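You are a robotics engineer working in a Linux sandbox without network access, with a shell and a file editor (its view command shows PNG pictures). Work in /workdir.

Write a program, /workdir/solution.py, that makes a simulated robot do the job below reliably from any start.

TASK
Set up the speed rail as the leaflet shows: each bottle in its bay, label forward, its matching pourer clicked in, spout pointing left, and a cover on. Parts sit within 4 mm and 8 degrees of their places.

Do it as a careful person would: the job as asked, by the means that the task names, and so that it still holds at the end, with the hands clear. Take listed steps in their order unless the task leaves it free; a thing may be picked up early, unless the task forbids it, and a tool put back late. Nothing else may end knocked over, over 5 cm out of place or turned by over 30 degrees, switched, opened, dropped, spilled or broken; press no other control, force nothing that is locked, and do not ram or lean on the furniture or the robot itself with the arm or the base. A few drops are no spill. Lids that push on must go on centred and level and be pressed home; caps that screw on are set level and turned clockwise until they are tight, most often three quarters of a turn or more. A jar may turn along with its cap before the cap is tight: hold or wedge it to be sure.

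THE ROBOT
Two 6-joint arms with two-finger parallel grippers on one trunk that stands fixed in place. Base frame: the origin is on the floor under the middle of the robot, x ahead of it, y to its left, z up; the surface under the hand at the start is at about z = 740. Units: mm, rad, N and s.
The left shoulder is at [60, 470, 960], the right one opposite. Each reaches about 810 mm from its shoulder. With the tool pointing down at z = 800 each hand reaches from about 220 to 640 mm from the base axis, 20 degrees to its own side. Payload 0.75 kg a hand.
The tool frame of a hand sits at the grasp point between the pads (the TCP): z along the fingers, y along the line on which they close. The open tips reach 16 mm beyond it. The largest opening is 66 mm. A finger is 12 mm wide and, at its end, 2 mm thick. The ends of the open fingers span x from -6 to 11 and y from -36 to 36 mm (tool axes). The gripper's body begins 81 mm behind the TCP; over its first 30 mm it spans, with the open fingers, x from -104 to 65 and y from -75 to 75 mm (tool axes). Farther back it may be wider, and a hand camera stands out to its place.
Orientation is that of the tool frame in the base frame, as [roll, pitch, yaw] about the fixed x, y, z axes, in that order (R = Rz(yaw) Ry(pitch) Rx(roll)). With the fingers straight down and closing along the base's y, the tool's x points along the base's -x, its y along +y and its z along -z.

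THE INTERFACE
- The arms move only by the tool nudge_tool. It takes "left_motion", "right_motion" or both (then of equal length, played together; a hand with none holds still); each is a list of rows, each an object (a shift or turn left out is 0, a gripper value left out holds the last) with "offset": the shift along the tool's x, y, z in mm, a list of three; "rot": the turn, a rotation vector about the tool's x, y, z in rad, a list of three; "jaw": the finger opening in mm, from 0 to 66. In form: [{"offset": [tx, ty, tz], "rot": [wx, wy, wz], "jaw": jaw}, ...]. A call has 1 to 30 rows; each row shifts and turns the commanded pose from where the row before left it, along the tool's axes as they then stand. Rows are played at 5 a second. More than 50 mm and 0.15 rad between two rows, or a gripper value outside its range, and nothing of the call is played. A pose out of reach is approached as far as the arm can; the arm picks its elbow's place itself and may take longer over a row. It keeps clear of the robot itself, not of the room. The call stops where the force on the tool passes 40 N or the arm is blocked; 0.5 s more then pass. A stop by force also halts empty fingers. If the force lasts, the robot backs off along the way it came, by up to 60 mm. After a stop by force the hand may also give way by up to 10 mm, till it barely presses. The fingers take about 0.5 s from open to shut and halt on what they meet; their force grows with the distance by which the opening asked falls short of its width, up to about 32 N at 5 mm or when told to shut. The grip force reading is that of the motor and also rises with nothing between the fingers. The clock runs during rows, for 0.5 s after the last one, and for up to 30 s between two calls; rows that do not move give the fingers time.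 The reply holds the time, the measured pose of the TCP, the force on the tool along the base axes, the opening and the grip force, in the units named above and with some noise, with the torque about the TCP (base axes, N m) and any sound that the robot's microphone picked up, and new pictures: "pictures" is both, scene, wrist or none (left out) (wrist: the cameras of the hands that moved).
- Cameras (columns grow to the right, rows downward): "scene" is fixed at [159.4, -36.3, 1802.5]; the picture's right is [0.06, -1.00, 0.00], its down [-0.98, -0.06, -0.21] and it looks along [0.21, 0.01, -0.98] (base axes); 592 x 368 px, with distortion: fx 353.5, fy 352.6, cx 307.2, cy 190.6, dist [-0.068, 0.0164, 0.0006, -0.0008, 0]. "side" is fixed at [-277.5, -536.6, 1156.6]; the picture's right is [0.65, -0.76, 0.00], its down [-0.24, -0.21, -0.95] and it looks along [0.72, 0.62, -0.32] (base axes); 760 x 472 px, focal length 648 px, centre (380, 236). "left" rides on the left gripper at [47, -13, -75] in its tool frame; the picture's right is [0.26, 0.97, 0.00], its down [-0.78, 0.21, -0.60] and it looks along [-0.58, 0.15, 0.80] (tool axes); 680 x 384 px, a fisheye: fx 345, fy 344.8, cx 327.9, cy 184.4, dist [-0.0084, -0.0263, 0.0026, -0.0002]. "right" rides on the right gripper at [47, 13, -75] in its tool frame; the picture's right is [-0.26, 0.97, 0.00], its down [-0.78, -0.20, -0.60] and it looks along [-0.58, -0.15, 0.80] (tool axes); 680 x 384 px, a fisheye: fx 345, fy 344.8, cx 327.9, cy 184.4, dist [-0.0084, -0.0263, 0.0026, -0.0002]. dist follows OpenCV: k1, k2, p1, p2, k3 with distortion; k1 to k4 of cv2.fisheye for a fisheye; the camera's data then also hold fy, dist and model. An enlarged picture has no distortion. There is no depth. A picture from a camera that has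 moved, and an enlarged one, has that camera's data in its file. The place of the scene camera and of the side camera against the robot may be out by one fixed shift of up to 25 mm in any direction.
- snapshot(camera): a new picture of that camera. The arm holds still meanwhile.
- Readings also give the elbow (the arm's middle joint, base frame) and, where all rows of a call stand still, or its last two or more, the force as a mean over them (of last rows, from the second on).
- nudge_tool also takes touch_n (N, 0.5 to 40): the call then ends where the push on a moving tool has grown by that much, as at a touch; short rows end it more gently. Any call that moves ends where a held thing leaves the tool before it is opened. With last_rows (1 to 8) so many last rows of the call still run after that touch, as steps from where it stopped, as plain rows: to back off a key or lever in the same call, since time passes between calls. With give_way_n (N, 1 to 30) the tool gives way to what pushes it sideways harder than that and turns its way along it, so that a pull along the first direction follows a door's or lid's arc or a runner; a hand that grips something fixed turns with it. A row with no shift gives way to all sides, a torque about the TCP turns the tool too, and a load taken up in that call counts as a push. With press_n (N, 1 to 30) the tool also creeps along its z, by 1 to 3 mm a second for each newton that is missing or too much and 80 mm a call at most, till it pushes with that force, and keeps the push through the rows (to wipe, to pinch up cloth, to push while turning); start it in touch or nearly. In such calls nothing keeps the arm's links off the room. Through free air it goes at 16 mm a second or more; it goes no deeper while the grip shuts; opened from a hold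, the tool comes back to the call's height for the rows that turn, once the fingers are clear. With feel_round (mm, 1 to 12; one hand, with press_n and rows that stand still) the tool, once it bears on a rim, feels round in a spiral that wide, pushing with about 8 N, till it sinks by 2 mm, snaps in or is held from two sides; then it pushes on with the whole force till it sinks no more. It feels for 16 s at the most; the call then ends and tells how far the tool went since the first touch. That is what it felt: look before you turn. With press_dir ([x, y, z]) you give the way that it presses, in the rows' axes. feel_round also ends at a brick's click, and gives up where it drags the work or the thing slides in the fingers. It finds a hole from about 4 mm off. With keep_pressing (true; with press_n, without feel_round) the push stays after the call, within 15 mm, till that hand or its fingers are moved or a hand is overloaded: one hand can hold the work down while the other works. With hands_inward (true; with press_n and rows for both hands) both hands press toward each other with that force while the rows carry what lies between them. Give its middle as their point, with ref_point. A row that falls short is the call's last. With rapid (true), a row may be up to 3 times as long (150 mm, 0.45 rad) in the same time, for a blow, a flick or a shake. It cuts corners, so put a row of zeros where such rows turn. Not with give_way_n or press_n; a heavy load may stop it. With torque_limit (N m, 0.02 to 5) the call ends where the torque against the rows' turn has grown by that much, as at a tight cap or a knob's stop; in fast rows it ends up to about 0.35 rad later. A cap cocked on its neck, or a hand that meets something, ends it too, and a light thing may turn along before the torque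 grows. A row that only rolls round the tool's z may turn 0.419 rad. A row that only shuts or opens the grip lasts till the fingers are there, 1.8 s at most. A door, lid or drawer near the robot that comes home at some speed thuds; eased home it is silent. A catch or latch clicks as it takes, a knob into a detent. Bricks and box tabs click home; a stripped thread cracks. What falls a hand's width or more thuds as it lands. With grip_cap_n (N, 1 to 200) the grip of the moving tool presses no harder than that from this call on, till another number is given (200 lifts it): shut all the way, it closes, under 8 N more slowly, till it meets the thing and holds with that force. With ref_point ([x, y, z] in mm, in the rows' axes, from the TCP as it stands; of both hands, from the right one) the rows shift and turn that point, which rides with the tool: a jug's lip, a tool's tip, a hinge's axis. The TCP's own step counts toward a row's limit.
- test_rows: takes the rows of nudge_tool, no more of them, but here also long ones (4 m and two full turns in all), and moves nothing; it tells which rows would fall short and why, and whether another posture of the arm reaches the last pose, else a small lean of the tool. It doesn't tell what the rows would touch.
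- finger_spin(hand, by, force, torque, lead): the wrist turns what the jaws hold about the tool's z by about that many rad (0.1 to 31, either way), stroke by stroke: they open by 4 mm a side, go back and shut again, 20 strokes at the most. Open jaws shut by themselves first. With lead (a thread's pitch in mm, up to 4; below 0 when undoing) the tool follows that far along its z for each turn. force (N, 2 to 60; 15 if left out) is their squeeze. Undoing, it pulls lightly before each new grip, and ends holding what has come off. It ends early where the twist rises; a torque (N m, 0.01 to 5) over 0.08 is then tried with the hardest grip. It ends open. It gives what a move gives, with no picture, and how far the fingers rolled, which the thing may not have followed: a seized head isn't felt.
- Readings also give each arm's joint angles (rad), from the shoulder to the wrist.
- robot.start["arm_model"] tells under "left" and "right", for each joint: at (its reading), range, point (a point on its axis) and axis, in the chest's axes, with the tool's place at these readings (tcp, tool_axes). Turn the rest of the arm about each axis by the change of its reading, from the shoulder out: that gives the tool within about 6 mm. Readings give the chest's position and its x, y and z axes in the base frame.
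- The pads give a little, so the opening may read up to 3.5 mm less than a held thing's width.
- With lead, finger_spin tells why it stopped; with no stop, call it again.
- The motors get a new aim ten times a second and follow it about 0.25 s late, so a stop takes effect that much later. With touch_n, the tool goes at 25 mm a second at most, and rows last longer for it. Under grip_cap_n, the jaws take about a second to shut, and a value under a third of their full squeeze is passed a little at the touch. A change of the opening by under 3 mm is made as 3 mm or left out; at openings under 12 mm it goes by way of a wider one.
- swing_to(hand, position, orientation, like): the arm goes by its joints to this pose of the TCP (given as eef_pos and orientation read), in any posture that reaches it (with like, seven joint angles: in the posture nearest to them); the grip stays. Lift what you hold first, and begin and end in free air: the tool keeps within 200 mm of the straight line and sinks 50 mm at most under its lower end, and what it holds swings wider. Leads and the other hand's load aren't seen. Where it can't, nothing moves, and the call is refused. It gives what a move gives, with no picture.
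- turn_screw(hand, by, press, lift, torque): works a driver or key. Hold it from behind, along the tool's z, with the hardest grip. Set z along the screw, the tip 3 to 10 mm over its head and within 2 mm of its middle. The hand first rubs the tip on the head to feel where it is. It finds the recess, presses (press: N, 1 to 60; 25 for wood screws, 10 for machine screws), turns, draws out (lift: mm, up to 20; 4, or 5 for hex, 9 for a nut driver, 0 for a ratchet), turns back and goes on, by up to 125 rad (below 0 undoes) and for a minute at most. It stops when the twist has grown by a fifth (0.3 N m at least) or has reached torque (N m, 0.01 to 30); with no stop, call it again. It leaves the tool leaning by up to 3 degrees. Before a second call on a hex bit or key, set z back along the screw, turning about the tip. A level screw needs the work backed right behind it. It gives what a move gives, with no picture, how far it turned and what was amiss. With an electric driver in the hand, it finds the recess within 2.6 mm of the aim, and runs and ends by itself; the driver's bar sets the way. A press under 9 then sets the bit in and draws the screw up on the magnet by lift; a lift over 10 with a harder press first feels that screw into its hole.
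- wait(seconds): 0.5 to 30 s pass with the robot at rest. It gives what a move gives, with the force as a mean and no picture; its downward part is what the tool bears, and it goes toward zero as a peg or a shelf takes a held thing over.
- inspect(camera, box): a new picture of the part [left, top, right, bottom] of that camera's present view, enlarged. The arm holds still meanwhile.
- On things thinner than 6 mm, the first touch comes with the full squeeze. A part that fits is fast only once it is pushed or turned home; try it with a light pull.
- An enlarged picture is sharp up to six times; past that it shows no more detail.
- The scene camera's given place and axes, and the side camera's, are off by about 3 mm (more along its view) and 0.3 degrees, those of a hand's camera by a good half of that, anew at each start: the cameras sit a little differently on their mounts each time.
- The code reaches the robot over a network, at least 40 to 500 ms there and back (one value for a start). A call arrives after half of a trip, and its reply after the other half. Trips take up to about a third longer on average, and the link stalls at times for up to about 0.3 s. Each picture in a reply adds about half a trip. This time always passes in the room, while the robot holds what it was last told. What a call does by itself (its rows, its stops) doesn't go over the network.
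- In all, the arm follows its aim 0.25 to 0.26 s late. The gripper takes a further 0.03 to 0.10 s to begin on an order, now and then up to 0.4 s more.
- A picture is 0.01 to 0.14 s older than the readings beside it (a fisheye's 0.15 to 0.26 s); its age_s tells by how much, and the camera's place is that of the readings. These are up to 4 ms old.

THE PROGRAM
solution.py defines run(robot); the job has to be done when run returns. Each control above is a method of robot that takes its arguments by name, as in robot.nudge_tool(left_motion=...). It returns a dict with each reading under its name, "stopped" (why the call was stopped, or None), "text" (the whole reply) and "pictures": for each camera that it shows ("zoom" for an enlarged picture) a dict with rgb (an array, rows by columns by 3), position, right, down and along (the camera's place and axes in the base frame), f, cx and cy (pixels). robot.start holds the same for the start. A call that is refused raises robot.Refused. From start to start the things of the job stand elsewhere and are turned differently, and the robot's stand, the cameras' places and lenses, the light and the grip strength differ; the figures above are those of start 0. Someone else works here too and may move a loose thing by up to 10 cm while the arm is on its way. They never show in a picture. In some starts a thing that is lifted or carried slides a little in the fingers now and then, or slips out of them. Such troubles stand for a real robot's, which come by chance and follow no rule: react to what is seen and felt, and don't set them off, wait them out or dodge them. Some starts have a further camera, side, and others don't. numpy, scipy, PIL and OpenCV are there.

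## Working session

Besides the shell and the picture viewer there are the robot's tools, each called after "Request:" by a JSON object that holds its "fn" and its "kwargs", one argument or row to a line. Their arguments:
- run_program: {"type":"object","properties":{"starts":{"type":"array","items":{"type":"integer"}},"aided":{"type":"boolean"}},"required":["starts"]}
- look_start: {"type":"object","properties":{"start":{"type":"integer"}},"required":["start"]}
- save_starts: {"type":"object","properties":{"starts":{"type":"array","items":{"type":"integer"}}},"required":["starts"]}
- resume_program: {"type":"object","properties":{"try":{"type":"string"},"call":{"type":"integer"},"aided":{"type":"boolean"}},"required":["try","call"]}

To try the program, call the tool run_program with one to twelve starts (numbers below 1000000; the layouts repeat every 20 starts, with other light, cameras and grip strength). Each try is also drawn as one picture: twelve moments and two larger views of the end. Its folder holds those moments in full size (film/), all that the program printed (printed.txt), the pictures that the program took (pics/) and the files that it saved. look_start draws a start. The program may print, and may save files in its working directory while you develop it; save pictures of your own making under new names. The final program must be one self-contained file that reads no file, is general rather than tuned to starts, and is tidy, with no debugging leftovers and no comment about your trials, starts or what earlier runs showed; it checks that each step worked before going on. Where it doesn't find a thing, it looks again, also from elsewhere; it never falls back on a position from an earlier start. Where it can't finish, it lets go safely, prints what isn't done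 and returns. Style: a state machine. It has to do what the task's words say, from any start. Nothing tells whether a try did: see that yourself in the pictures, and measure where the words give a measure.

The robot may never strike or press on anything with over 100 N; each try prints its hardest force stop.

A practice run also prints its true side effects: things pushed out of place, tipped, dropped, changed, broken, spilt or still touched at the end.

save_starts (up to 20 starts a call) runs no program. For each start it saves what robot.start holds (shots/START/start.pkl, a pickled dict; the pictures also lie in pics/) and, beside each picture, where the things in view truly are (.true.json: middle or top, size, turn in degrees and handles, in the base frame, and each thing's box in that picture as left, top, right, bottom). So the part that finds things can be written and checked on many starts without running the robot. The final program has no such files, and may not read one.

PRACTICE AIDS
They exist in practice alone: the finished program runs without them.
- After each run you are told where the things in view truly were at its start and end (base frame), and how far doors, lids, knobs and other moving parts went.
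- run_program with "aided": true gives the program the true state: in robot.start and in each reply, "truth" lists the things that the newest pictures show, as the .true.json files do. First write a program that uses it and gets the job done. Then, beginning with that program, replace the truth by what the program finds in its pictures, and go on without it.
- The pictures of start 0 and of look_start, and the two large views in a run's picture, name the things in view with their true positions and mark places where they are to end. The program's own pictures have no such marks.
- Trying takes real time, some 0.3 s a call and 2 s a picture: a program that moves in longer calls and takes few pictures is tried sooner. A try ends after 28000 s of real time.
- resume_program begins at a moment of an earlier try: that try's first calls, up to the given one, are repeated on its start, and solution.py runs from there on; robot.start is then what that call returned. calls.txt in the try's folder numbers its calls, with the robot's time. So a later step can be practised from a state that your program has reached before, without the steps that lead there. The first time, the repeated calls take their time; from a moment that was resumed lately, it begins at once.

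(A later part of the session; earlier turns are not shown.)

```bash
cd /workdir; cat src/30_arm.py src/35_calibration.py
```

```text
# ---------------------------------------------------------------------- arms

UPPER_ARM = np.array([59.55, 0.0, 300.0])
FOREARM, HAND = 300.0, 199.7
JOINT_RANGE = np.array([[-3.054, 3.054], [-1.815, 1.221], [0.035, 3.107],
                        [-3.054, 3.054], [-1.832, 2.199], [-3.054, 3.054]])
JOINT_STIFFNESS = np.array([43.0, 265.0, 227.0, 10.4, 37.0, 10.4])   # N m / rad
JOINT_LOAD = np.array([0.0, 11.0, 7.0, 0.0, 1.0, 0.0])   # N at the hand's middle, as which each joint sags
JOINT_FRICTION = np.array([2.5, 2.5, 3.0, 5.0, 3.5, 3.5]) / 1000   # rad, and half of the sag on top
OPEN, BACK_OFF = 66, 60.0


class Trouble(Exception):
    """A step did not work."""


class Blocked(Trouble):
    """The arm stopped short."""


def tool_axes(heading, lean):
    """Fingers down and leaning towards the heading, with the camera on the near side."""
    return about_z(heading) @ about_y(-lean) @ np.diag([-1.0, 1.0, -1.0])


def stance(pose):
    """Heading and lean of a tool pose."""
    heading = math.atan2(-pose.R[0, 1], pose.R[1, 1])
    return heading, math.atan2(pose.R[:, 2] @ radial(heading), -pose.R[2, 2])


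def between(a, b, share):
    return a.varied(share * b.since(a))


def backed(pose, by=BACK_OFF):
    return pose.shifted(-by * pose.R[:, 2])


def finger_points(opening):
    """Points on the two fingers, in the tool's frame."""
    points = []
    for z in (15.5, 10, 4, -3, -10, -18, -26, -34, -42, -50, -60, -72):
        back, front, inner, outer = (np.interp(z, (-72, -50, -30, 15.5), edge) for edge in (
            (-15, -25, -18, -2), (24, 32, 25, 8), (4.5, 4.5, 3, 0), (26, 26, 20, 2)))
        for x in np.linspace(back, front, 2 + int((front - back) / 9)):
            points += [(x, inner, z), (x, (inner + outer) / 2, z), (x, outer, z)]
    points = np.array(points) + [0, opening / 2, 0]
    return points, points * [1, -1, 1]


def zoom_box(centre, half, size):
    """A box of these half sides round the centre, pushed inside a picture of this size."""
    half = np.floor(half * min(1.0, *(size / 2 / half)))
    centre = np.clip(np.round(centre), half, size - half)
    return [int(value) for value in (*(centre - half), *(centre + half))]


class Arm:
    """One arm: its kinematics, the errors of its readings and camera, and its moves."""

    def __init__(self, robot, name):
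        self.robot, self.name = robot, name
        self.side = 1 if name == "left" else -1
        self.shoulder = np.array([60.0, 470.0 * self.side, 960.0])
        self.errors = np.zeros(12)   # six joint offsets, then a twist of the camera's mount
        self.drift = np.zeros(6)     # which way each joint was last driven, from -1 to 1
        self.lag = np.zeros(6)       # added to the joints' aims for what their model leaves out
        self.held = self.in_hand = None   # the part in the hand, and its pose in the tool's frame
        self.snapped = False
        self.take(robot.start)
        self.aim = self.reading
        self.lens = robot.start["pictures"][name]
        axes = np.array([self.lens[key] for key in ("right", "down", "along")]).T
        self.mount = self.reading.inverse() @ Pose(self.lens["position"], axes)

    # kinematics

    def chain(self, q):
        """The tool's pose, and a point on each joint's axis with that axis."""
        spin = -self.side
        waist = about_z(spin * q[0])
        upper = waist @ about_y(q[1])
        fore = upper @ about_y(q[2])
        rolled = fore @ about_z(spin * q[3])
        bent = rolled @ about_y(q[4])
        elbow = self.shoulder + upper @ UPPER_ARM
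        wrist = elbow + FOREARM * fore[:, 2]
        points = np.array([self.shoulder, self.shoulder, elbow, wrist, wrist, wrist])
        axes = np.array([spin * UP, waist[:, 1], waist[:, 1], spin * fore[:, 2], rolled[:, 1], spin * bent[:, 2]])
        return Pose(wrist + HAND * bent[:, 2], bent @ about_z(spin * q[5])), points, axes

    def jacobian(self, q, point):
        _, points, axes = self.chain(q)
        return np.r_[np.cross(axes, point - points).T, axes.T]

    def solve(self, pose):
        """The joint angles for a tool pose, or None."""
        x, y, z = pose.p - HAND * pose.R[:, 2] - self.shoulder
        upper, kink = math.hypot(*UPPER_ARM), math.atan2(UPPER_ARM[0], UPPER_ARM[2])
        cosine = (x * x + y * y + z * z - upper ** 2 - FOREARM ** 2) / (2 * upper * FOREARM)
        if abs(cosine) > 1:
            return None
        waist, elbow = math.atan2(y, x), math.acos(cosine)
        fore = math.atan2(math.hypot(x, y), z) - math.atan2(FOREARM * math.sin(elbow), upper + FOREARM * cosine) + elbow
        wrist = (about_z(waist) @ about_y(fore)).T @ pose.R
        spin = -self.side
        return np.array([spin * waist, fore - elbow - kink, elbow + kink, spin * math.atan2(wrist[1, 2], wrist[0, 2]),
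                         math.acos(max(-1.0, min(1.0, wrist[2, 2]))), spin * math.atan2(wrist[2, 1], -wrist[2, 0])])

    def leeway(self, q):
        """How far (rad) the joints stay from their ends, a straight elbow and a straight wrist."""
        if q is None:
            return -1.0
        read = q - self.errors[:6]
        return min((read - JOINT_RANGE[:, 0]).min(), (JOINT_RANGE[:, 1] - read).min(),
                   0.5 * (read[2] - 0.58), read[4] - 0.15, 1.8 - abs(read[3]))

    def camera(self, q, errors):
        """Where the camera truly is at the joint readings q."""
        return self.chain(q + errors[:6])[0] @ self.mount.varied(errors[6:])

    # readings

    def take(self, reply):
        read = {key[len(self.name) + 1:]: value for key, value in reply.items() if key.startswith(self.name + "_")}
        self.reading = Pose(read["eef_pos"], Rotation.from_euler("xyz", read["orientation"]).as_matrix())
        self.force = np.array(read["contact_force"])
        self.opening, self.squeeze = read["gripper_width"], read["grasp_force"]
        self.snapped |= any(sound in reply["text"] for sound in ("snap", "click"))
        q = np.delete(read["joint angles"], 2)
        weights = np.array([1, 1, 1, 200, 200, 200])   # the pose reads finer than the angles do
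        system = np.r_[self.jacobian(q, self.reading.p) * weights[:, None], 100 * np.eye(6)]
        misfit = np.r_[self.reading.since(self.chain(q)[0]) * weights, np.zeros(6)]
        self.q_read = q + np.linalg.lstsq(system, misfit, rcond=None)[0]

    @property
    def q(self):
        return self.q_read + self.errors[:6]

    @property
    def pose(self):
        return self.chain(self.q)[0]

    def viewpoint(self, point, heading, lean, distance, aside=0.0):
        """The tool pose that puts the point into the camera's picture, clear of the fingers."""
        axes = tool_axes(heading, lean)
        sight = unit(np.array([-0.4, 0.15 * self.side, 1]) if not aside else np.array([-0.3, aside, 1]))
        return Pose(point - axes @ (self.mount.p + distance * sight), axes)

    def load(self):
        """Points on the outside of the held part, in the tool's frame."""
        return self.in_hand(self.held.kind.hull()) if self.held else np.zeros((0, 3))

    def grips(self):
        """Whether the fingers still have the held part between them."""
        return bool(self.held) and self.opening > 2

    def grips_well(self):
        return abs(self.opening - self.held.kind.width) < 2.5

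    def look(self, point, radius):
        """An enlarged picture of a ball round the point, with the fingers masked."""
        camera = self.camera(self.q_read, self.errors)
        x, y, z = local = camera.inverse()(point)
        pixel = self.lens["f"] * math.atan2(math.hypot(x, y), z) * unit(local[:2]) + [self.lens["cx"], self.lens["cy"]]
        half = max(40.0, self.lens["f"] * math.atan2(radius, norm(local)))
        box = zoom_box(pixel, np.full(2, half), np.array(self.lens["rgb"].shape[1::-1]))
        picture = self.robot.inspect(camera=self.name, box=box)["pictures"]["zoom"]
        view = View(picture, camera @ (self.chain(self.q_read)[0] @ self.mount).inverse())
        for finger in finger_points(self.opening):
            view.mask(self.pose(finger), 1.5 * view.scale(self.pose.p))
        return view

    # moves

    def orders(self, poses, press):
        """The poses to ask for so that the tool gets to these, and presses its part down there (N)."""
        orders, last = [], self.q
        for pose in poses:
            q = self.solve(pose)
            if q is None:
                raise Blocked("out of reach")
            self.drift, last = np.clip(self.drift + (q - last) / 0.005, -1, 1), q
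            sag = JOINT_LOAD * self.jacobian(q, backed(pose, 130).p)[2] / JOINT_STIFFNESS / 1000
            give = self.jacobian(q, pose(self.in_hand.p) if self.held else pose.p)[2] / JOINT_STIFFNESS / 1000
            sag += self.held.kind.weight * give if self.held else 0
            friction = self.drift * (JOINT_FRICTION + 0.5 * np.abs(sag) * (JOINT_LOAD > 5))
            orders.append(self.chain(q + sag - press * give + friction + self.lag - self.errors[:6])[0])
        return orders

    def rows(self, orders):
        """Rows from the present aim through the orders, and the aim after each.

        A stretched arm goes slowly, for there the joints' friction reads as a large force.
        """
        rows, aims, aim = [], [], self.aim
        for order in orders:
            step, pace = order.since(aim), np.interp(self.solve(order)[2], (0.7, 1.3), (10, 70))
            wrist_step = norm(backed(order, HAND).p - backed(aim, HAND).p)
            count = max(1, math.ceil(max(norm(step[:3]) / 48, norm(step[3:]) / 0.145, wrist_step / pace)))
            for _ in range(count):
                rows.append({"offset": (step[:3] / count @ aim.R).tolist(), "rot": (step[3:] / count @ aim.R).tolist()})
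                aim = aim.varied(step / count)
                aims.append(aim)
        return rows, aims

    def send(self, rows, aim, **options):
        reply, width = self.robot.nudge_tool(**{self.name + "_motion": rows}, **options), self.opening
        self.take(reply)
        self.aim = aim
        if reply["stopped"] or "out of reach" in reply["text"]:
            self.drift, self.lag = np.zeros(6), np.zeros(6)
            self.aim = self.orders([self.pose], 0)[0]
            raise Blocked(reply["stopped"] or "the arm fell short")
        if self.held and abs(self.opening - width) > 2.5:
            raise Trouble(f"the {self.held} has slipped")

    def follow(self, poses, jaw=None, press=0.0):
        """Move through the tool poses, a row for each."""
        rows, aims = self.rows(self.orders(poses, press))
        if jaw is not None:
            rows[0]["jaw"] = jaw
        for first in range(0, len(rows), 30):
            self.send(rows[first:first + 30], aims[first:first + 30][-1])

    def glide(self, goal, step=10.0, start=None):
        """Move straight to the goal at about `step` mm a row."""
        start = start or self.pose
        way = goal.since(start)
        count = max(1, math.ceil(max(norm(way[:3]), 300 * norm(way[3:])) / step))
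        self.follow([between(start, goal, (k + 1) / count) for k in range(count)])

    def learn_lag(self, goal, gain=1.0):
        self.lag = np.clip(self.lag + gain * (self.solve(goal) - self.q), -0.035, 0.035)

    def settle(self, goal, within=1.0, tries=6):
        """Work off what friction leaves between the tool and the goal."""
        for _ in range(tries):
            if norm((self.pose.p - goal.p) * [1, 1, 0.5]) < within:
                return
            self.learn_lag(goal, 0.6)
            self.follow([goal])

    def creep(self, start, goal, step=15.0):
        """Move straight to the goal in stages, learning at each what friction takes on this way."""
        stages = [between(start, goal, share) for share in np.linspace(0, 1, 1 + math.ceil(norm(goal.p - start.p) / step))]
        for last, stage in itertools.pairwise(stages):
            self.glide(stage, 8, last)
            if norm(self.pose.p - stage.p) > 12:
                raise Blocked("something is in the way")
            self.learn_lag(stage, 0.5)

    def lower(self, goal, above, entry):
        """Come down to the goal, giving way sideways from the entry's height on; tells whether it got there."""
        heights = np.linspace(entry, 0, 1 + math.ceil(entry / 9))
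        self.settle(goal.shifted(above * UP), 2.5, 3)
        self.creep(goal.shifted(above * UP), goal.shifted(entry * UP), 7)
        self.settle(goal.shifted(entry * UP), 1.1, 3)
        note("entry", self.pose.p - goal.p - entry * UP)
        for last, height in itertools.pairwise(heights):
            self.glide(goal.shifted(height * UP), 4, goal.shifted(last * UP))
            note("  down", height, self.pose.p - goal.p - height * UP, self.force, sound())
            if self.pose.p[2] - goal.p[2] > height + 9:
                return False
        return True

    def rest(self, rows=1):
        self.send([{}] * rows, self.aim)

    def grip(self, opening, force=200):
        self.send([{"jaw": opening}, {}, {}], self.aim, grip_cap_n=force)

    def swing(self, order):
        """Go by the joints to a pose as the arm reads it; this also makes the aim known exactly."""
        q = self.solve(order)
        self.take(self.robot.swing_to(hand=self.name, position=order.p.tolist(), like=np.insert(q, 2, 0).tolist(),
                                      orientation=Rotation.from_matrix(order.R).as_euler("xyz").tolist()))
        self.aim, self.lag = order, np.zeros(6)


# --------------------------------------------------------------- calibration

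class Calibration:
    """Finds the joint offsets, the cameras' errors and the rail's place from pictures of the rail."""

    ARM_DOUBT = [0.012] * 3 + [0.07] * 3 + [1.8] * 3 + [0.003] * 3
    DOUBT = np.array([15, 15, 0.05] + [12] * 3 + [0.005] * 3 + 2 * ARM_DOUBT)
    LOOSE = [30, 30, 30, 0.08, 0.08, 0.08]

    def __init__(self, arms, scene_view, rail):
        self.arms, self.first_rail = arms, upright([*rail.p[:2], RAIL_TOP], rail.heading)
        self.errors = np.zeros(len(self.DOUBT))   # rail, scene camera, each arm
        self.sightings = [(None, None, scene_view)]
        self.readings = [self.read(self.sightings[0], fit(scene_view, RAIL, rail, self.LOOSE))]
        self.solve()

    def rail(self, errors=None):
        x, y, angle = (self.errors if errors is None else errors)[:3]
        return self.first_rail.varied(np.array([x, y, 0, 0, 0, angle]))

    def scene_correction(self, errors=None):
        pivot = Pose(self.first_rail.p)
        return pivot.varied((self.errors if errors is None else errors)[3:9]) @ pivot.inverse()

    def share(self, arm, errors):
        return errors[9:21] if arm is self.arms[0] else errors[21:]

    def camera(self, sighting, errors):
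        arm, q, view = sighting
        if arm is None:
            return self.scene_correction(errors) @ view.given
        return arm.camera(q, self.share(arm, errors)) @ (arm.chain(q)[0] @ arm.mount).inverse() @ view.given

    def read(self, sighting, match):
        """The camera as seen from the rail, with the weight that this measurement deserves."""
        camera = sighting[2].camera
        seen = match.pose.inverse() @ camera
        lever = np.eye(6)
        lever[:3, 3:] = np.cross(np.eye(3), camera.p - match.pose.p).T
        axes = np.kron(np.eye(2), match.pose.R.T) @ lever
        doubt = axes @ np.linalg.inv(match.firmness + 1e-6 * np.eye(6)) @ axes.T
        return seen, np.linalg.inv(np.linalg.cholesky(doubt + np.diag([0.2] * 3 + [0.0006] * 3) ** 2))

    def misfits(self, errors):
        from_rail = self.rail(errors).inverse()
        return np.array([weight @ (from_rail @ self.camera(sighting, errors)).since(seen)
                         for sighting, (seen, weight) in zip(self.sightings, self.readings)])

    def solve(self):
        trust = np.ones(len(self.sightings))
        for _ in range(5):
            misfits = self.misfits(self.errors)
            slopes = np.array([((self.misfits(self.errors + 1e-4 * probe) - misfits) * trust[:, None]).ravel() / 1e-4
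                               for probe in np.diag(self.DOUBT)]).T
            system = slopes.T @ slopes + np.eye(len(self.DOUBT))
            pull = slopes.T @ (misfits * trust[:, None]).ravel() + self.errors / self.DOUBT
            self.errors = self.errors - self.DOUBT * np.linalg.solve(system, pull)
            trust = 1 / np.sqrt(1 + (norm(self.misfits(self.errors)) / 5) ** 2)
        for arm in self.arms:
            arm.errors = self.share(arm, self.errors).copy()

    def add(self, arm, view):
        """Take in a hand's picture of the rail, if the rail can be made out in it."""
        turns = np.radians([0] if self.count(arm) > 1 else [-6, -3, 0, 3, 6])
        match = find(view, RAIL, self.rail(), 35 if self.count(arm) else 70, 5, self.LOOSE, turns)
        view.edge_maps.clear()
        if match.support("hole") > 0.5 and match.support() > 0.55 and match.met.sum() > 40:
            self.sightings.append((arm, arm.q_read, view))
            self.readings.append(self.read(self.sightings[-1], match))
            self.solve()
        return match

    def refine(self):
        for k, sighting in enumerate(self.sightings):
            sighting[2].camera = self.camera(sighting, self.errors)
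            self.readings[k] = self.read(sighting, fit(sighting[2], RAIL, self.rail(), self.LOOSE, 1.5))
        self.solve()

    def count(self, arm):
        """How many of this arm's pictures agree with the result."""
        agree = norm(self.misfits(self.errors)) < 8
        return sum(ok for ok, sighting in zip(agree, self.sightings) if sighting[0] is arm)
```

```bash
cd /workdir; cat src/40_bench.py src/50_plan.py
```

```text
# ----------------------------------------------------------------- the bench

DECK = (-126, 0, 0, 300, 900, 0, 845)   # the robot's own deck and arm bases, as solids
ARM_BASES = [(60, y, 0, 0, 0, 80, 1030) for y in (470, -470)]


def gaps(points, solids):
    """Distances from points to upright solids (x, y, heading, half x, half y, rounding, top)."""
    x, y, heading, half_x, half_y, rounding, top = np.array(solids, np.float32).T
    points = points.astype(np.float32)[..., None]
    dx, dy, above = points[..., 0, :] - x, points[..., 1, :] - y, points[..., 2, :] - top
    along = np.maximum(np.abs(dx * np.cos(heading) + dy * np.sin(heading)) - half_x, 0)
    across = np.maximum(np.abs(dy * np.cos(heading) - dx * np.sin(heading)) - half_y, 0)
    beside = np.sqrt(along ** 2 + across ** 2) - rounding
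    return np.sqrt(np.maximum(beside, 0) ** 2 + np.maximum(above, 0) ** 2) + np.minimum(np.maximum(beside, above), 0)


def slab(pose, x, y, half_x, half_y, top):
    return (*pose([x, y, 0])[:2], pose.heading, half_x, half_y, 0, top)


def corners(solid):
    x, y, heading, half_x, half_y, rounding, top = solid
    out = radial(np.radians(np.arange(15, 360, 30.0)))
    rim = upright((x, y, 0), heading)(np.sign(out) * [half_x, half_y, 0] + rounding * out)
    return np.r_[rim + TABLE * UP, rim + top * UP]


class Bench:
    """Where everything stands, as the overhead camera finds it."""

    LEVEL = [10, 10, 0.3, 0.003, 0.003, 0.05]   # the doubt about something that stands on the table

    def __init__(self, robot):
        self.robot = robot
        self.correction = Pose()
        self.rail = self.leaflet = self.block = None
        self.false_alarms = []   # places where a closer look did not bear out a find
        self.parts = [Part(kind, bay) for kind in (BOTTLE, POURER, COVER) for bay in range(len(DRINKS))]

    def of(self, kind):
        return [part for part in self.parts if part.kind is kind]

    def goal(self, part):
        """Where the part belongs: in its bay, or on the part under it."""
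        kind = part.kind
        if kind is BOTTLE:
            place = self.rail([0, BAY_PITCH * (2 - part.bay), 0])
        else:
            place = self.under(part).pose.p
        return upright([*place[:2], kind.seat], self.rail.heading + (kind.facing or 0))

    def under(self, part):
        return self.of(BOTTLE if part.kind is POURER else POURER)[part.bay]

    def stack(self, part):
        """The part and those that share its bay."""
        return [other for other in self.parts if other is part or part.in_bay and other.in_bay and other.bay == part.bay]

    def holes(self):
        return [self.block([0, HOLE_PITCH * k, 0]) for k in range(-2, 3)] if self.block else []

    def fixtures(self):
        solids = [slab(self.rail, 0, 0, 40, 215, RAIL_TOP), slab(self.rail, 0, 0, 12, 235, TABLE + 8),
                  slab(self.rail, 0, 930, 400, 500, TABLE + 110)]   # the last is the set next door
        for share in np.arange(8) / 8:
            solids.append(slab(self.leaflet, LEAFLET_DEPTH, 0, LEAFLET_DEPTH * (1 - share), LEAFLET_WIDTH / 2,
                               TABLE + LEAFLET_HEIGHT * (share + 1 / 8)))
        return solids + ([slab(self.block, 0, 0, 22, 128, BLOCK_TOP)] if self.block else [])

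    def solids(self, without=()):
        standing = [part for part in self.parts if part.pose and part not in without]
        return [DECK, *ARM_BASES, (0, 0, 0, 2000, 2000, 0, TABLE), *self.fixtures(),
                *(solid for part in standing for solid in part.kind.solids(part.pose.p))]

    # looking from above

    def look(self, point, radius):
        whole = View(self.robot.start["pictures"]["scene"], self.correction)
        half = radius * whole.scale(point) * whole.size / whole.size[1]
        box = zoom_box(whole.project(point), np.maximum(half, whole.size / 12), whole.size)
        return View(self.robot.inspect(camera="scene", box=box)["pictures"]["zoom"], self.correction)

    def find_rail(self):
        middle = upright([500, 0, RAIL_TOP])
        loose = [20, 20, 20, 0.006, 0.006, 0.05]
        for radius, turns in ((340, 10), (480, 40)):
            match = find(self.look(middle.p, radius), RAIL, middle, 0.7 * radius, 6, loose, np.radians(range(-turns, turns + 1, 2)))
            view = self.look(match.pose.p, 230)
            match = fit(view, RAIL, match.pose, loose, 10)
            if match.support() > 0.4:
                self.rail = match.pose
                return view
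        raise Trouble("the rail is not in sight")

    def find_leaflet(self):
        behind = self.rail @ Pose([130, 0, TABLE - RAIL_TOP])
        view = self.look(behind([80, 0, 130]), 330)
        match = find(view, LEAFLET, behind, 130, 7, [20, 20, 5, 0.01, 0.03, 0.1], np.radians(range(-20, 21, 2)))
        self.leaflet = upright(match.pose.p, match.pose.heading) if match.support() > 0.4 else behind.shifted([-50, 0, 0])

    def find_block(self):
        if self.block:
            view = self.look(self.block.p, 160)
            match = find(view, BLOCK, self.block, 14, 2, self.LEVEL, np.radians([-3, -1.5, 0, 1.5, 3]))
        if not self.block or match.support("side") < 0.5 or match.support("seat") < 0.25:
            front = self.rail @ Pose([-150, 50, BLOCK_TOP - RAIL_TOP])
            view = self.look(front.p, 330)
            view.mask(corners(self.fixtures()[0]))
            view.mask(corners(slab(self.rail, -390, 0, 100, 500, TABLE)))
            match = find(view, BLOCK, front, 270, 6, self.LEVEL, np.radians(range(-60, 61, 4)), 5)
            view = self.look(match.pose.p, 160)
            match = find(view, BLOCK, match.pose, 14, 2, self.LEVEL, np.radians([-3, -1.5, 0, 1.5, 3]))
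        found = match.support("side") > 0.4 and match.support("seat") > 0.2
        self.block = upright([*match.pose.p[:2], BLOCK_TOP], match.pose.heading) if found else None
        return view

    def standing(self, kind, views, count):
        """The best matches for parts that stand on the table, each with the picture that shows it."""
        grid = self.rail(np.array([(x, y, TABLE - RAIL_TOP) for x in range(-280, 260, 3) for y in range(-390, kind.leftmost, 3)]))
        middles = grid + kind.grip / 2 * UP
        owners = np.argmin([np.abs(view.project(middles) / view.size - 0.5).max(1) for view in views], 0)
        scores = np.zeros(len(grid))
        for k in np.unique(owners):
            scores[owners == k] = search(views[k], kind.plain, Pose(), grid[owners == k], 3)
        scores *= 0.75 ** np.sum([norm(grid - place) < 15 for place in self.false_alarms], 0)
        found = [(views[owners[k]], fit(views[owners[k]], kind.plain, Pose(grid[k]), self.LEVEL, 4))
                 for k in best_places(scores, grid, count + 2, 2 * kind.bulk[0][0] - 4) if scores[k] > kind.least_score]
        return [(view, match) for view, match in found if match.support() > kind.least_support][:count]

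    def assign(self, parts, found):
        """Tell which match is which part, by colour and by where the parts stood before."""
        costs = np.zeros((len(found), len(parts)))
        for row, (view, match) in zip(costs, found):
            row += [min(norm(match.pose.p - part.pose.p), 100) / 1e4 if part.pose else 0.01 for part in parts]
            if parts[0].kind is not COVER:
                row += parts[0].kind.colour_misfits(view, match.pose)[[part.bay for part in parts]]
        matches = {parts[column]: found[row][1] for row, column in zip(*linear_sum_assignment(costs))}
        for part in parts:
            if part not in matches:
                part.pose = part.pose if part.hidden else None
            elif not part.pose or norm((matches[part].pose.p - part.pose.p)[:2]) > 6:
                part.pose, part.doubt, part.studied = upright(matches[part].pose.p), math.pi, False
                if part.kind is not COVER:
                    view = self.look(part.pose([0, 0, part.kind.grip / 2]), 80)
                    place = fit(view, part.kind.plain, part.pose, self.LEVEL, 2).pose.p
                    heading, doubt = part.kind.turn_of(view, upright(place), part.bay)
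                    part.pose, part.doubt = upright(place, heading), doubt + rad(5)

    def survey(self, views=None, parts=None):
        """Find the parts that are not in the rail yet from above, or only these parts in these pictures."""
        parts = parts or [part for part in self.parts if not part.in_bay]
        sought = {kind: [part for part in parts if part.kind is kind] for kind in (BOTTLE, POURER, COVER)}
        if not views:
            view = self.find_block()
            pourers = [find(view, POURER.plain, Pose(hole), 5, 1.2, self.LEVEL) for hole in self.holes()]
            self.assign(sought[POURER], [(view, match) for match in pourers if match.support("flange") > 0.45])
            views = [self.look(self.rail([x, y, 0]), 170) for x in (-180, 0, 180) for y in (-260, 30, 320)]
        for kind in (BOTTLE, COVER):
            if sought[kind]:
                known = [part for part in self.parts if part.pose and part not in sought[kind]]
                hiding = [solid for part in known if kind is COVER or part.kind is BOTTLE for solid in part.kind.solids(part.pose.p)]
                for view, solid in itertools.product(views, self.fixtures()[:2] + self.fixtures()[3:] + hiding):
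                    view.mask(corners(solid))
                self.assign(sought[kind], self.standing(kind, views, len(sought[kind])))


# ------------------------------------------------------------------ planning

LEANS = np.radians([0, 12, 24, 34, 44, 54])
HEADINGS = np.radians(np.arange(0, 360, 10))
SHIFTED = (np.arange(len(HEADINGS))[:, None] + np.arange(len(HEADINGS))) % len(HEADINGS)
MOVE_COST, NO_WAY = 8.0, 1000.0
HAND_BALLS = np.array([(x, y, -85.5, 13) for x in (-4, 13) for y in range(-64, 65, 16)]
                      + [(46, y, -85, 18) for y in (-20, 0, 20)]
                      + [(-14, 0, -114, 30), (-50, 0, -112, 24), (-80, 0, -110, 32)]
                      + [(-10, 0, z, 42) for z in (-150, -180, -210)])


def hand_balls(opening, stride=1):
    """The hand as centres and radii in the tool's frame."""
    fingers = np.concatenate(finger_points(opening))[::stride]
    return np.r_[fingers, HAND_BALLS[:, :3]], np.r_[np.full(len(fingers), stride - 1.0), HAND_BALLS[:, 3]]


def stance_pose(values):
    return Pose(values[:3], tool_axes(*values[3:]))


class Router:
    """Finds free ways for one arm. Its nodes are x, y, z, heading and lean."""

    METRIC = np.array([1, 1, 1, 200, 200])

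    def __init__(self, arm, solids, opening):
        self.arm, self.solids = arm, solids
        centres, radii = hand_balls(opening, 4)
        self.centres, self.radii = np.r_[centres, arm.load()], np.r_[radii, np.zeros(len(arm.load()))]

    def node(self, pose):
        heading, lean = stance(pose)
        bearing = math.atan2(*(pose.p - self.arm.shoulder)[1::-1])
        return np.array([*pose.p, bearing + wrap(heading - bearing), lean])

    def room(self, pose):
        """The joints' leeway, and the arm's distance from each solid."""
        q = self.arm.solve(pose)
        room = (gaps(pose(self.centres), self.solids) - self.radii[:, None]).min(0)
        if q is not None:
            forearm = np.linspace(*self.arm.chain(q)[1][2:4], 7)
            room = np.minimum(room, gaps(forearm, self.solids).min(0) - 50)
        return self.arm.leeway(q), room

    def route(self, start, goal):
        ends = np.array([self.node(start), self.node(goal)])
        limits = [self.room(stance_pose(end)) for end in ends]
        for margin in (45, 22, 10):
            def free(node):
                leeway, room = self.room(stance_pose(node))
                eased = [limit[1] - 1 + 0.3 * max(0, norm(node[:3] - end[:3]) - 50) for end, limit in zip(ends, limits)]
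                return leeway > min(0.09, *(limit[0] - 0.01 for limit in limits)) and (room > np.minimum(margin, np.minimum(*eased))).all()

            nodes = self.search(np.array([*ends, *filter(free, self.detours(ends))]), free)
            if nodes is not None:
                return nodes
        raise Blocked("no free way")

    def detours(self, ends):
        random = np.random.default_rng(0)
        raised = [end + [0, 0, rise, 0, 0] for end in ends for rise in (40, 80, 130, 190, 260)]
        shares = random.uniform(-0.1, 1.1, (120, 1))
        scattered = ends[0] + shares * (ends[1] - ends[0]) + random.normal(size=(120, 5)) * [70, 70, 0, 0.4, 0.2]
        scattered[:, 2] = random.uniform(ends[:, 2].min(), 1150, 120)
        if self.arm.held:
            scattered[:, 4] = ends[:, 4].mean()
        return np.r_[raised, scattered]

    def search(self, nodes, free):
        """The shortest way from the first node to the second; legs are checked only as needed."""
        lengths = norm((nodes[:, None] - nodes) * self.METRIC)
        costs, checked = lengths + 60, set()
        for _ in range(250):
            before = dijkstra(costs, indices=1, return_predecessors=True)[1]
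            if before[0] < 0:
                break
            way = [0]
            while way[-1] != 1:
                way.append(before[way[-1]])
            for a, b in itertools.pairwise(way):
                if (a, b) not in checked:
                    steps = np.linspace(nodes[a], nodes[b], int(lengths[a, b] / 15) + 2)[1:-1]
                    if not all(map(free, [*steps[2::4], *np.delete(steps, np.s_[2::4], 0)])):
                        costs[a, b] = costs[b, a] = np.inf
                        break
                    checked.add((a, b))
            else:
                return nodes[way]
        return None


class Station:
    """A place for a part, and how well each arm can hold the part there at each lean and heading."""

    def __init__(self, arms, kind, place, groups, shunned, offset=0.0):
        self.place, self.offset = place, offset
        holds = [kind.hold(Pose(place), heading + offset, lean) for lean in LEANS for heading in HEADINGS]
        centres, radii = hand_balls(kind.opening)
        effort = np.full((len(arms), len(holds)), NO_WAY)
        for (a, arm), (k, hold) in itertools.product(enumerate(arms), enumerate(holds)):
            q = arm.solve(hold)
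            if arm.leeway(q) > 0.04:
                lifted = arm.solve(hold.shifted(kind.lift * UP))
                leeway = min(map(arm.leeway, (q, lifted, arm.solve(backed(hold)))))
                if leeway > 0.04:
                    strain = 600 * kind.weight * max(0, 0.85 - min(q[2], lifted[2])) ** 2
                    effort[a, k] = (0.2 / leeway) ** 2 + 12 * (stance(hold)[1] - 0.25) ** 2 + strain
                if place[0] < 330 and (gaps(arm.chain(q - arm.errors[:6])[0](centres), [DECK])[:, 0] < radii + 5).any():
                    effort[a, k] += 40
                for other, pose in shunned:
                    if other is arm and norm(pose.p - hold.p) < 30 and norm(pose.since(hold)[3:]) < 0.35:
                        effort[a, k] += 25
        self.effort = effort.reshape(len(arms), len(LEANS), -1)
        usable = np.flatnonzero(effort.min(0) < NO_WAY)
        hands = np.array([np.r_[holds[k](centres), backed(holds[k])(centres[::3])] for k in usable])
        room = np.full((len(groups), len(holds)), 99.0)
        for row, solids in zip(room, groups):
            near = [solid for solid in solids if gaps(place - 300 * UP, [solid])[0] < 300]
            if near and len(usable):
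                row[usable] = (gaps(hands, near).min(2) - np.r_[radii, radii[::3]]).min(1)
            if solids is not groups[0] and near and gaps(place - 300 * UP, near).min() < kind.bulk[0][0] + 2:
                row[:] = 0
        self.room = room.reshape(len(groups), len(LEANS), -1)

    def costs(self, groups):
        room = self.room[groups].min(0)
        return (self.effort + np.where(room > 1.5, (14 / np.maximum(room, 1.5)) ** 2, NO_WAY)).reshape(-1, len(HEADINGS))


class Move:
    """One trip of a part: the arm, its stance at the start, and the part's pose at the end."""

    def __init__(self, part, arm, heading, lean, target, to_bay):
        self.part, self.arm, self.heading, self.lean = part, arm, heading, lean
        self.target, self.to_bay = target, to_bay
        self.origin, self.from_bay = part.pose, part.in_bay
        self.seated = None   # the tool's pose with the part set down
        self.pressed, self.setbacks = False, 0

    def hold(self):
        return self.part.kind.hold(self.part.pose, self.heading, self.lean)


class Planner:
    """Chooses the order of the parts of one kind, and the moves that bring each to its place.

    A part may have to be set down on the way, to change hands or to be turned further.
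    The solids come in groups: what stays, each part where it is, each part where it belongs.
    """

    def __init__(self, bench, arms, parts, shunned):
        self.bench, self.arms, self.parts, self.kind = bench, arms, parts, parts[0].kind
        self.goals = [bench.goal(part) for part in parts]
        places = [part.pose.p for part in parts] + [goal.p for goal in self.goals]
        groups = [bench.solids(without=parts)] + [self.kind.solids(place) for place in places]
        offsets = [0] * len(parts) + [goal.heading - part.pose.heading for part, goal in zip(parts, self.goals)]
        stations = [Station(arms, self.kind, place, groups, shunned, offset)
                    for place, offset in itertools.zip_longest(places + self.spots(), offsets, fillvalue=0)]
        self.stations, self.stops = stations[:len(places)], stations[len(places):]
        self.order = functools.cache(self.order)

    def spots(self):
        """Places to set a part down in between."""
        if self.kind is POURER:
            return self.bench.holes()
        grid = self.bench.rail(np.array([(x, y, TABLE - RAIL_TOP) for x in range(-225, -60, 10) for y in range(-300, 300, 10)]))
        solids = [solid for solid in self.bench.solids() if solid[-1] > TABLE]
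        free = gaps(grid, solids).min(1) - self.kind.bulk[0][0]
        stretch = np.max([norm((grid - arm.shoulder)[:, :2]) for arm in self.arms], 0)
        scores = np.where(free > 14, 500 + np.minimum(free, 45) - 0.4 * stretch, 0)
        return [grid[k] for k in best_places(scores, grid, 6, 45) if scores[k] > 0]

    def trip(self, k, left):
        """The cost of getting part k to its goal while these parts are left, and the first move."""
        count = len(self.parts)
        groups = [0] + [1 + j if j in left else 1 + count + j for j in range(count) if j != k]
        stations = [self.stations[count + k], self.stations[k], *self.stops]
        costs = np.array([station.costs(groups) for station in stations])
        turning = MOVE_COST + 0.3 * np.abs(wrap(HEADINGS))
        legs = (costs[:, None, :, None] + costs[:, :, SHIFTED]).min((2, 4)) + turning   # from, to, turn
        if self.kind is POURER:
            legs[0] = NO_WAY   # once in its bottle, it stays there
            if self.parts[k].in_bay:
                legs[:, 1:] = NO_WAY
        rest = np.full((len(stations), len(HEADINGS)), NO_WAY)   # by station and turn so far
        rest[0, :1 if self.kind.facing else None] = 0
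        for _ in range(2):
            rest = np.minimum(rest, (legs[:, :, None] + rest[:, SHIFTED]).min((1, 3)))
        stop, shift = np.unravel_index((legs[1] + rest).argmin(), rest.shape)
        grip, step = np.unravel_index((costs[1] + costs[stop][:, SHIFTED[shift]]).argmin(), costs[1].shape)
        target = upright(stations[stop].place, self.parts[k].pose.heading + HEADINGS[shift] + stations[stop].offset)
        move = Move(self.parts[k], self.arms[grip // len(LEANS)], HEADINGS[step], LEANS[grip % len(LEANS)], target,
                    stop == 0 or stop == 1 and self.parts[k].in_bay)
        return min(NO_WAY, legs[1, stop, shift] + rest[stop, shift]), move

    def order(self, left):
        """The least total cost for the parts left, the cost of the first of them, and its first move."""
        options = []
        for k in left:
            cost, move = self.trip(k, left)
            later = self.order(left - {k})[0] if len(left) > 1 else 0
            options.append((cost + 0.999 * later, cost, move))
        return min(options, key=lambda option: option[0])

    def first_move(self):
        _, cost, move = self.order(frozenset(range(len(self.parts))))
        return move if cost < NO_WAY else None
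```

```bash
cd /workdir; cat src/60_job.py
```

```text
# ------------------------------------------------------------------- the job

class Job:
    """The state machine: each state is a method that returns the next one."""

    def __init__(self, robot):
        self.robot = robot
        self.arms = [Arm(robot, "left"), Arm(robot, "right")]
        self.bench = Bench(robot)
        self.shunned = []   # arms and tool poses that gave trouble
        self.move = None

    def due(self):
        """The parts of the present step that are not done yet."""
        left = [part for part in self.bench.parts if not part.done]
        return [part for part in left if part.kind is left[0].kind]

    # getting about

    def travel(self, arm, goal, jaw=None):
        """Go to the goal by a free way, easing into each leg and out of it."""
        router = Router(arm, self.bench.solids(), max(arm.opening, jaw or 0))
        poses = []
        for a, b in itertools.pairwise(router.route(arm.pose, goal)):
            count = math.ceil(norm((b - a) * [1, 1, 1, 300, 300]) / (22 if arm.held else 30)) + 1
            poses += [stance_pose(a + (b - a) * (1 - math.cos(math.pi * k / count)) / 2) for k in range(1, count + 1)]
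        arm.lag = np.zeros(6)
        arm.follow(poses[:-1] + [goal], jaw)

    def parking(self, arm):
        return Pose([170, 700 * arm.side, 1120], tool_axes(1.1 * arm.side, 0))

    def park(self, arm):
        if norm(arm.pose.p - self.parking(arm).p) > 60:
            self.travel(arm, self.parking(arm), OPEN)

    def reachable(self, arm, poses, clear):
        """Which of the tool poses the arm can take with room to spare."""
        router = Router(arm, self.bench.solids(), arm.opening if arm.held else OPEN)
        return [k for k, pose in enumerate(poses) if arm.leeway(arm.solve(pose)) > 0.1 and router.room(pose)[1].min() > clear]

    # looking with a hand

    def sight(self, arm, part):
        """Find the part from where the hand is."""
        kind = part.kind
        view = arm.look(part.pose([0, 0, kind.middle]), kind.size)
        if arm.held:
            view.mask(arm.pose(arm.load()))
        found = kind.locate(view, part.pose, part.bay, part.in_bay, 12)
        if found:
            part.update(found[0].pose, found[1])
        note("sight", found and np.degrees(found[1]), vs_truth(part))
        return found

    def study(self, arm, part, near):
        """Look at the part from one good viewpoint after another until its pose is sure."""
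        kind, point = part.kind, part.pose([0, 0, part.kind.middle])
        asides = (-0.37, 0.37) if arm.held else (0.0,)
        poses = [arm.viewpoint(point, heading, lean, kind.distance, aside)
                 for heading in HEADINGS[::2] for lean in LEANS[:5] for aside in asides]
        poses = [poses[k] for k in self.reachable(arm, poses, 15)]
        eyes = np.array([pose(arm.mount.p) for pose in poses]).reshape(-1, 3)
        hiding = gaps(np.linspace(point, eyes, 20), self.bench.solids(self.bench.stack(part))).min((0, 2), initial=99) < 15
        costs = 2.0 * hiding + [0.3 * norm(pose.since(near)[3:]) for pose in poses]
        seen = False
        for _ in range(min(3, len(poses))):
            k = (costs + kind.poor_view(part.pose, eyes)).argmin()
            costs += norm(eyes - eyes[k]) < 60
            self.travel(arm, poses[k], None if arm.held else OPEN)
            arm.rest()
            found = self.sight(arm, part)
            seen = seen or bool(found)
            if found and (found[1] < rad(4) or not kind.facing or arm.held):
                break
        return seen

    def not_there(self, part):
        self.bench.false_alarms.append(part.pose.p)
        part.hidden = False
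        return Trouble(f"the {part} is not where it was")

    # states

    def prepare(self):
        for arm in self.arms:
            arm.glide(Pose([330, 330 * arm.side, 1120], tool_axes(0, 0)), 40)
            arm.swing(self.parking(arm))
        view = self.bench.find_rail()
        self.calibration = Calibration(self.arms, view, self.bench.rail)
        self.bench.rail, self.bench.correction = self.calibration.rail(), self.calibration.scene_correction()
        self.bench.find_leaflet()
        self.bench.survey()
        return self.calibrate

    def calibrate(self):
        """Show the rail to each hand's camera from postures that differ as much as they can."""
        bench, calibration = self.bench, self.calibration
        for arm in self.arms:
            choices = [(point, arm.viewpoint(point, heading, lean, distance)) for distance in (300, 360)
                       for point in bench.rail([(0, y * arm.side, 0) for y in (-90, 20, 130)])
                       for heading in np.radians(range(-100, 61, 20)) * arm.side for lean in LEANS[:4]]
            choices = [choices[k] for k in self.reachable(arm, [pose for _, pose in choices], 65)]
            postures = np.array([arm.solve(pose) for _, pose in choices])
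            novelty = 9 - 0.01 * norm(postures - postures.mean(0))
            for _ in range(min(16, len(choices))):
                k = novelty.argmax()
                novelty = np.minimum(novelty, norm(postures - postures[k]))
                point, pose = choices[k]
                self.travel(arm, pose)
                arm.rest()
                calibration.add(arm, arm.look(point, 300))
                if calibration.count(arm) >= 8:
                    break
            self.park(arm)
        calibration.refine()
        note("cal", norm(calibration.misfits(calibration.errors)), calibration.errors[3:9], [np.degrees(a.errors[:6]) for a in self.arms], [a.errors[6:9] for a in self.arms])
        if min(map(calibration.count, self.arms)) < 4:
            raise Trouble("the hands' cameras did not make out the rail")
        bench.rail, bench.correction = calibration.rail(), calibration.scene_correction()
        bench.find_leaflet()
        bench.block = self.calibration = None
        for part in bench.parts:
            part.pose = None
        return self.survey

    def survey(self):
        for arm in self.arms:
            self.park(arm)
        self.bench.survey()
        note("missing", [str(part) for part in self.bench.parts if not part.pose])
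        return self.choose if all(part.pose for part in self.due()) else self.search

    def search(self):
        """Look over the table with the hands' cameras for what is not found from above."""
        bench, views = self.bench, []
        for arm in self.arms:
            for point in bench.rail([(x, y * arm.side, TABLE - RAIL_TOP) for y in (310, 100) for x in (110, -50, -190)]):
                poses = [arm.viewpoint(point, heading, lean, 330) for lean in LEANS[:3] for heading in HEADINGS[::3]]
                poses = [poses[k] for k in self.reachable(arm, poses, 40)]
                if poses:
                    self.travel(arm, max(poses, key=lambda pose: arm.leeway(arm.solve(pose))), OPEN)
                    arm.rest()
                    views.append(arm.look(point, 190))
            self.park(arm)
        missing = [part for part in self.due() if not part.pose]
        bench.survey(views, missing)
        for part in missing:
            part.hidden = bool(part.pose)
        note("searched", [vs_truth(part, list(REC.truth.values())) for part in missing])
        return self.choose

    def choose(self):
        self.move = None
        if not self.due():
            return None
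        kind, found = self.due()[0].kind, [part for part in self.due() if part.pose]
        if kind is COVER:
            loose = [part for part in found if not part.in_bay]
            for part, bay in zip(sorted(loose, key=lambda part: -part.pose.p[1]), sorted(part.bay for part in loose)):
                part.bay = bay
        self.move = move = Planner(self.bench, self.arms, found, self.shunned).first_move() if found else None
        if not move:
            raise Trouble(f"there is no way to go on with the {kind.name}s")
        note("MOVE", move.part, move.arm.name, np.degrees([wrap(move.heading), move.lean, wrap(move.target.heading - move.part.pose.heading)]), move.part.pose.p, move.target.p, move.to_bay)
        for arm in self.arms:
            if arm is not move.arm:
                self.park(arm)
        return self.examine if kind is BOTTLE and not move.part.studied else self.pick

    def examine(self):
        """Read off closely where a label or a spout faces, then plan again with that."""
        move = self.move
        if not self.study(move.arm, move.part, move.hold()):
            raise self.not_there(move.part)
        move.part.studied = True
        return self.choose

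    def pick(self):
        move = self.move
        arm, part, kind = move.arm, move.part, move.part.kind
        self.shunned.append((arm, move.hold()))
        self.travel(arm, backed(move.hold()), kind.opening)
        arm.settle(backed(move.hold()), 3)
        if not self.sight(arm, part):
            raise self.not_there(part)
        if kind.facing and not part.studied and max(3 * part.doubt, abs(wrap(part.pose.heading - move.origin.heading))) > rad(10):
            self.shunned.pop()
            return self.examine
        hold, move.origin = move.hold(), part.pose
        arm.creep(backed(hold), hold)
        arm.settle(hold, 1.2, 4)
        note("at hold", arm.pose.p - hold.p)
        arm.grip(0, kind.squeeze)
        note("grip", arm.opening, arm.squeeze, arm.pose.p - hold.p, vs_truth(part))
        if abs(arm.opening - kind.width) > 2.5:
            raise Trouble(f"the {part} is not in the grip")
        arm.held, arm.in_hand, arm.snapped = part, arm.pose.inverse() @ part.pose, False
        arm.in_hand.p[1] -= arm.in_hand([0, 0, kind.grip])[1]
        part.pose, part.hidden, part.in_bay = None, False, False
        self.shunned.pop()
        if kind is POURER and move.from_bay:
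            move.seated, move.pressed = arm.pose, True
            return self.trim
        arm.glide(hold.shifted(kind.lift * UP), 8, hold)
        note("lifted", arm.opening, arm.pose.p - hold.p)
        return self.carry

    def regard_load(self, arm):
        """Measure how the part sits in the fingers."""
        part, kind = arm.held, arm.held.kind
        pose = arm.pose @ arm.in_hand
        view = arm.look(pose([0, 0, kind.grip - 10]), kind.size)
        match = kind.locate_held(view, pose, not arm.grips_well())
        sketch(view, kind.held_outline, match, "in hand " + kind.name)
        note("in hand", match.pose.p - pose.p, np.degrees(match.pose.since(pose)[3:]), "was", held_truth(part, pose), "now", held_truth(part, match.pose))
        arm.in_hand = arm.pose.inverse() @ match.pose

    def carry(self):
        move = self.move
        arm, part, kind = move.arm, move.part, move.part.kind
        if move.to_bay and kind is not BOTTLE:
            if not self.study(arm, self.bench.under(part), move.target @ arm.in_hand.inverse()):
                raise Trouble(f"the {self.bench.under(part)} is not in sight")
            move.target = upright(self.bench.goal(part).p, move.target.heading)
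        self.travel(arm, (move.target @ arm.in_hand.inverse()).shifted(kind.lift * UP))
        arm.rest()
        self.regard_load(arm)
        return self.insert

    def insert(self):
        """Lower the part into its place; where it lands on a rim, try again a little to each side."""
        move = self.move
        arm, kind = move.arm, move.part.kind
        for shift in [0 * UP, *2.5 * radial(np.arange(4) * math.tau / 4), *4.5 * radial((np.arange(6) + 0.5) * math.tau / 6)]:
            move.seated = (move.target @ arm.in_hand.inverse()).shifted(shift)
            if arm.lower(move.seated, kind.lift, kind.entry + 4):
                return self.trim if kind is POURER and move.to_bay else self.press
            note("STUCK", arm.pose.p - move.seated.p, arm.force)
            arm.glide(move.seated.shifted(kind.lift * UP), 8)
            self.regard_load(arm)
        raise Trouble(f"the {move.part} does not go into its place")

    def trim(self):
        """Turn a pourer true where it sits. After the click its bottle turns with it, and they share what is amiss."""
        move = self.move
        arm, bottle = move.arm, self.bench.under(move.part)
        self.regard_load(arm)
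        pose = arm.pose @ arm.in_hand
        angle = wrap(move.target.heading - pose.heading)
        if move.part.clicked:
            angle = (angle + wrap(self.bench.goal(bottle).heading - bottle.pose.heading)) / 2
            bottle.pose = upright(bottle.pose.p, bottle.pose.heading + angle)
        if move.part.clicked or abs(angle) > rad(3):
            move.seated = upright(pose.p, angle) @ Pose(-pose.p) @ move.seated
            arm.glide(move.seated, 4)
            note("trim", np.degrees(angle), arm.pose.since(move.seated), arm.force)
        return self.press

    def press(self):
        """Press the part home; a pourer goes into its bottle with a click."""
        move = self.move
        arm, part = move.arm, move.part
        move.pressed = move.to_bay and part.kind is POURER
        for force in (7, 12, 16, 20, 24, 28, 8, 18, 26, 32) if move.pressed and not part.clicked else (4,):
            arm.follow([move.seated], press=force)
            note("  press", force, arm.pose.p - move.seated.p, np.degrees(arm.pose.since(move.seated)[3:]), arm.force, sound())
            if arm.snapped or norm(arm.force) > 34:
                break
        return self.release

    def release(self):
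        move = self.move
        arm, part, kind = move.arm, move.part, move.part.kind
        arm.follow([arm.pose], press=kind.weight)
        pose = arm.pose @ arm.in_hand
        part.pose, part.in_bay = upright([*pose.p[:2], move.target.p[2]], pose.heading), move.to_bay
        part.doubt, part.studied = rad(5) if arm.grips_well() else math.pi, False
        part.clicked |= move.pressed and arm.snapped
        arm.held, hold = None, arm.pose
        arm.grip(kind.opening + 4)
        arm.creep(hold, backed(hold), 20)
        return self.check

    def check(self):
        arm, part = self.move.arm, self.move.part
        if not self.study(arm, part, arm.pose):
            part.in_bay = part.clicked
            raise Trouble(f"the {part} is not where it was set down")
        part.studied = True
        if part.in_bay:
            off = part.pose.since(self.bench.goal(part))
            note("CHECK", part, off[:3], np.degrees(off[5]), raw_truth(part))
            part.checks += 1
            part.done = part.kind.sits_right(part, off)
            if not part.done:
                raise Trouble(f"the {part} does not sit right yet")
        return self.survey

    def recover(self):
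        """After a trouble, go on with what is still in the hand, or else get clear and look again."""
        move = self.move
        if move and move.arm.grips():
            move.setbacks += 1
            return self.release if move.pressed else self.retry if move.setbacks < 6 else self.abandon
        self.move = None
        if move:
            arm, arm.held = move.arm, None
            arm.grip(min(max(arm.opening, move.part.kind.opening), OPEN))
            if arm.leeway(arm.solve(backed(arm.pose))) > 0.02:
                arm.glide(backed(arm.pose))
        for arm in self.arms:
            arm.swing(arm.aim)
        return self.survey

    def retry(self):
        """Lift the part clear and carry it again; after a slip or further failures, take it back to where it stood."""
        move = self.move
        arm, kind = move.arm, move.part.kind
        arm.rest()
        self.regard_load(arm)
        for end in (move.origin, move.target):
            *aside, rise = end.p + kind.lift * UP - arm.pose(arm.in_hand.p)
            if norm(aside) < 25 and rise > 5:
                arm.glide(arm.pose.shifted(rise * UP), 8)
        arm.swing(arm.aim)
        if move.setbacks == 3:
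            self.shunned.append((arm, move.target @ arm.in_hand.inverse()))
        if move.setbacks >= 3 or not arm.grips_well():
            heading = (Pose(R=tool_axes(move.heading, move.lean)) @ arm.in_hand).heading
            move.target, move.to_bay = upright(move.origin.p, heading), move.from_bay
        return self.carry

    def abandon(self):
        """Set the held part down on what is under it, let go and stop."""
        arm, kind = self.move.arm, self.move.part.kind
        with contextlib.suppress(Blocked):
            arm.creep(arm.pose, arm.pose.shifted((TABLE - kind.bottom - arm.pose(arm.in_hand.p)[2]) * UP), 8)
        arm.held = None
        arm.grip(kind.opening)
        with contextlib.suppress(Blocked):
            arm.glide(backed(arm.pose))

    def run(self):
        state, troubles = self.prepare, []
        while state:
            try:
                state = state()
            except (Trouble, self.robot.Refused) as trouble:
                print(f"{state.__name__}: {trouble}")
                note("TROUBLE", state.__name__, trouble, sound())
                troubles.append(sum(part.done for part in self.bench.parts))
                spent = troubles.count(troubles[-1]) > 10 and not any(arm.grips() for arm in self.arms)
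                state = None if spent or state in (self.prepare, self.calibrate, self.abandon) else self.recover
            keep(self, state)
        for part in self.bench.parts:
            if not part.done:
                print(f"Not done: the {part}.")
```

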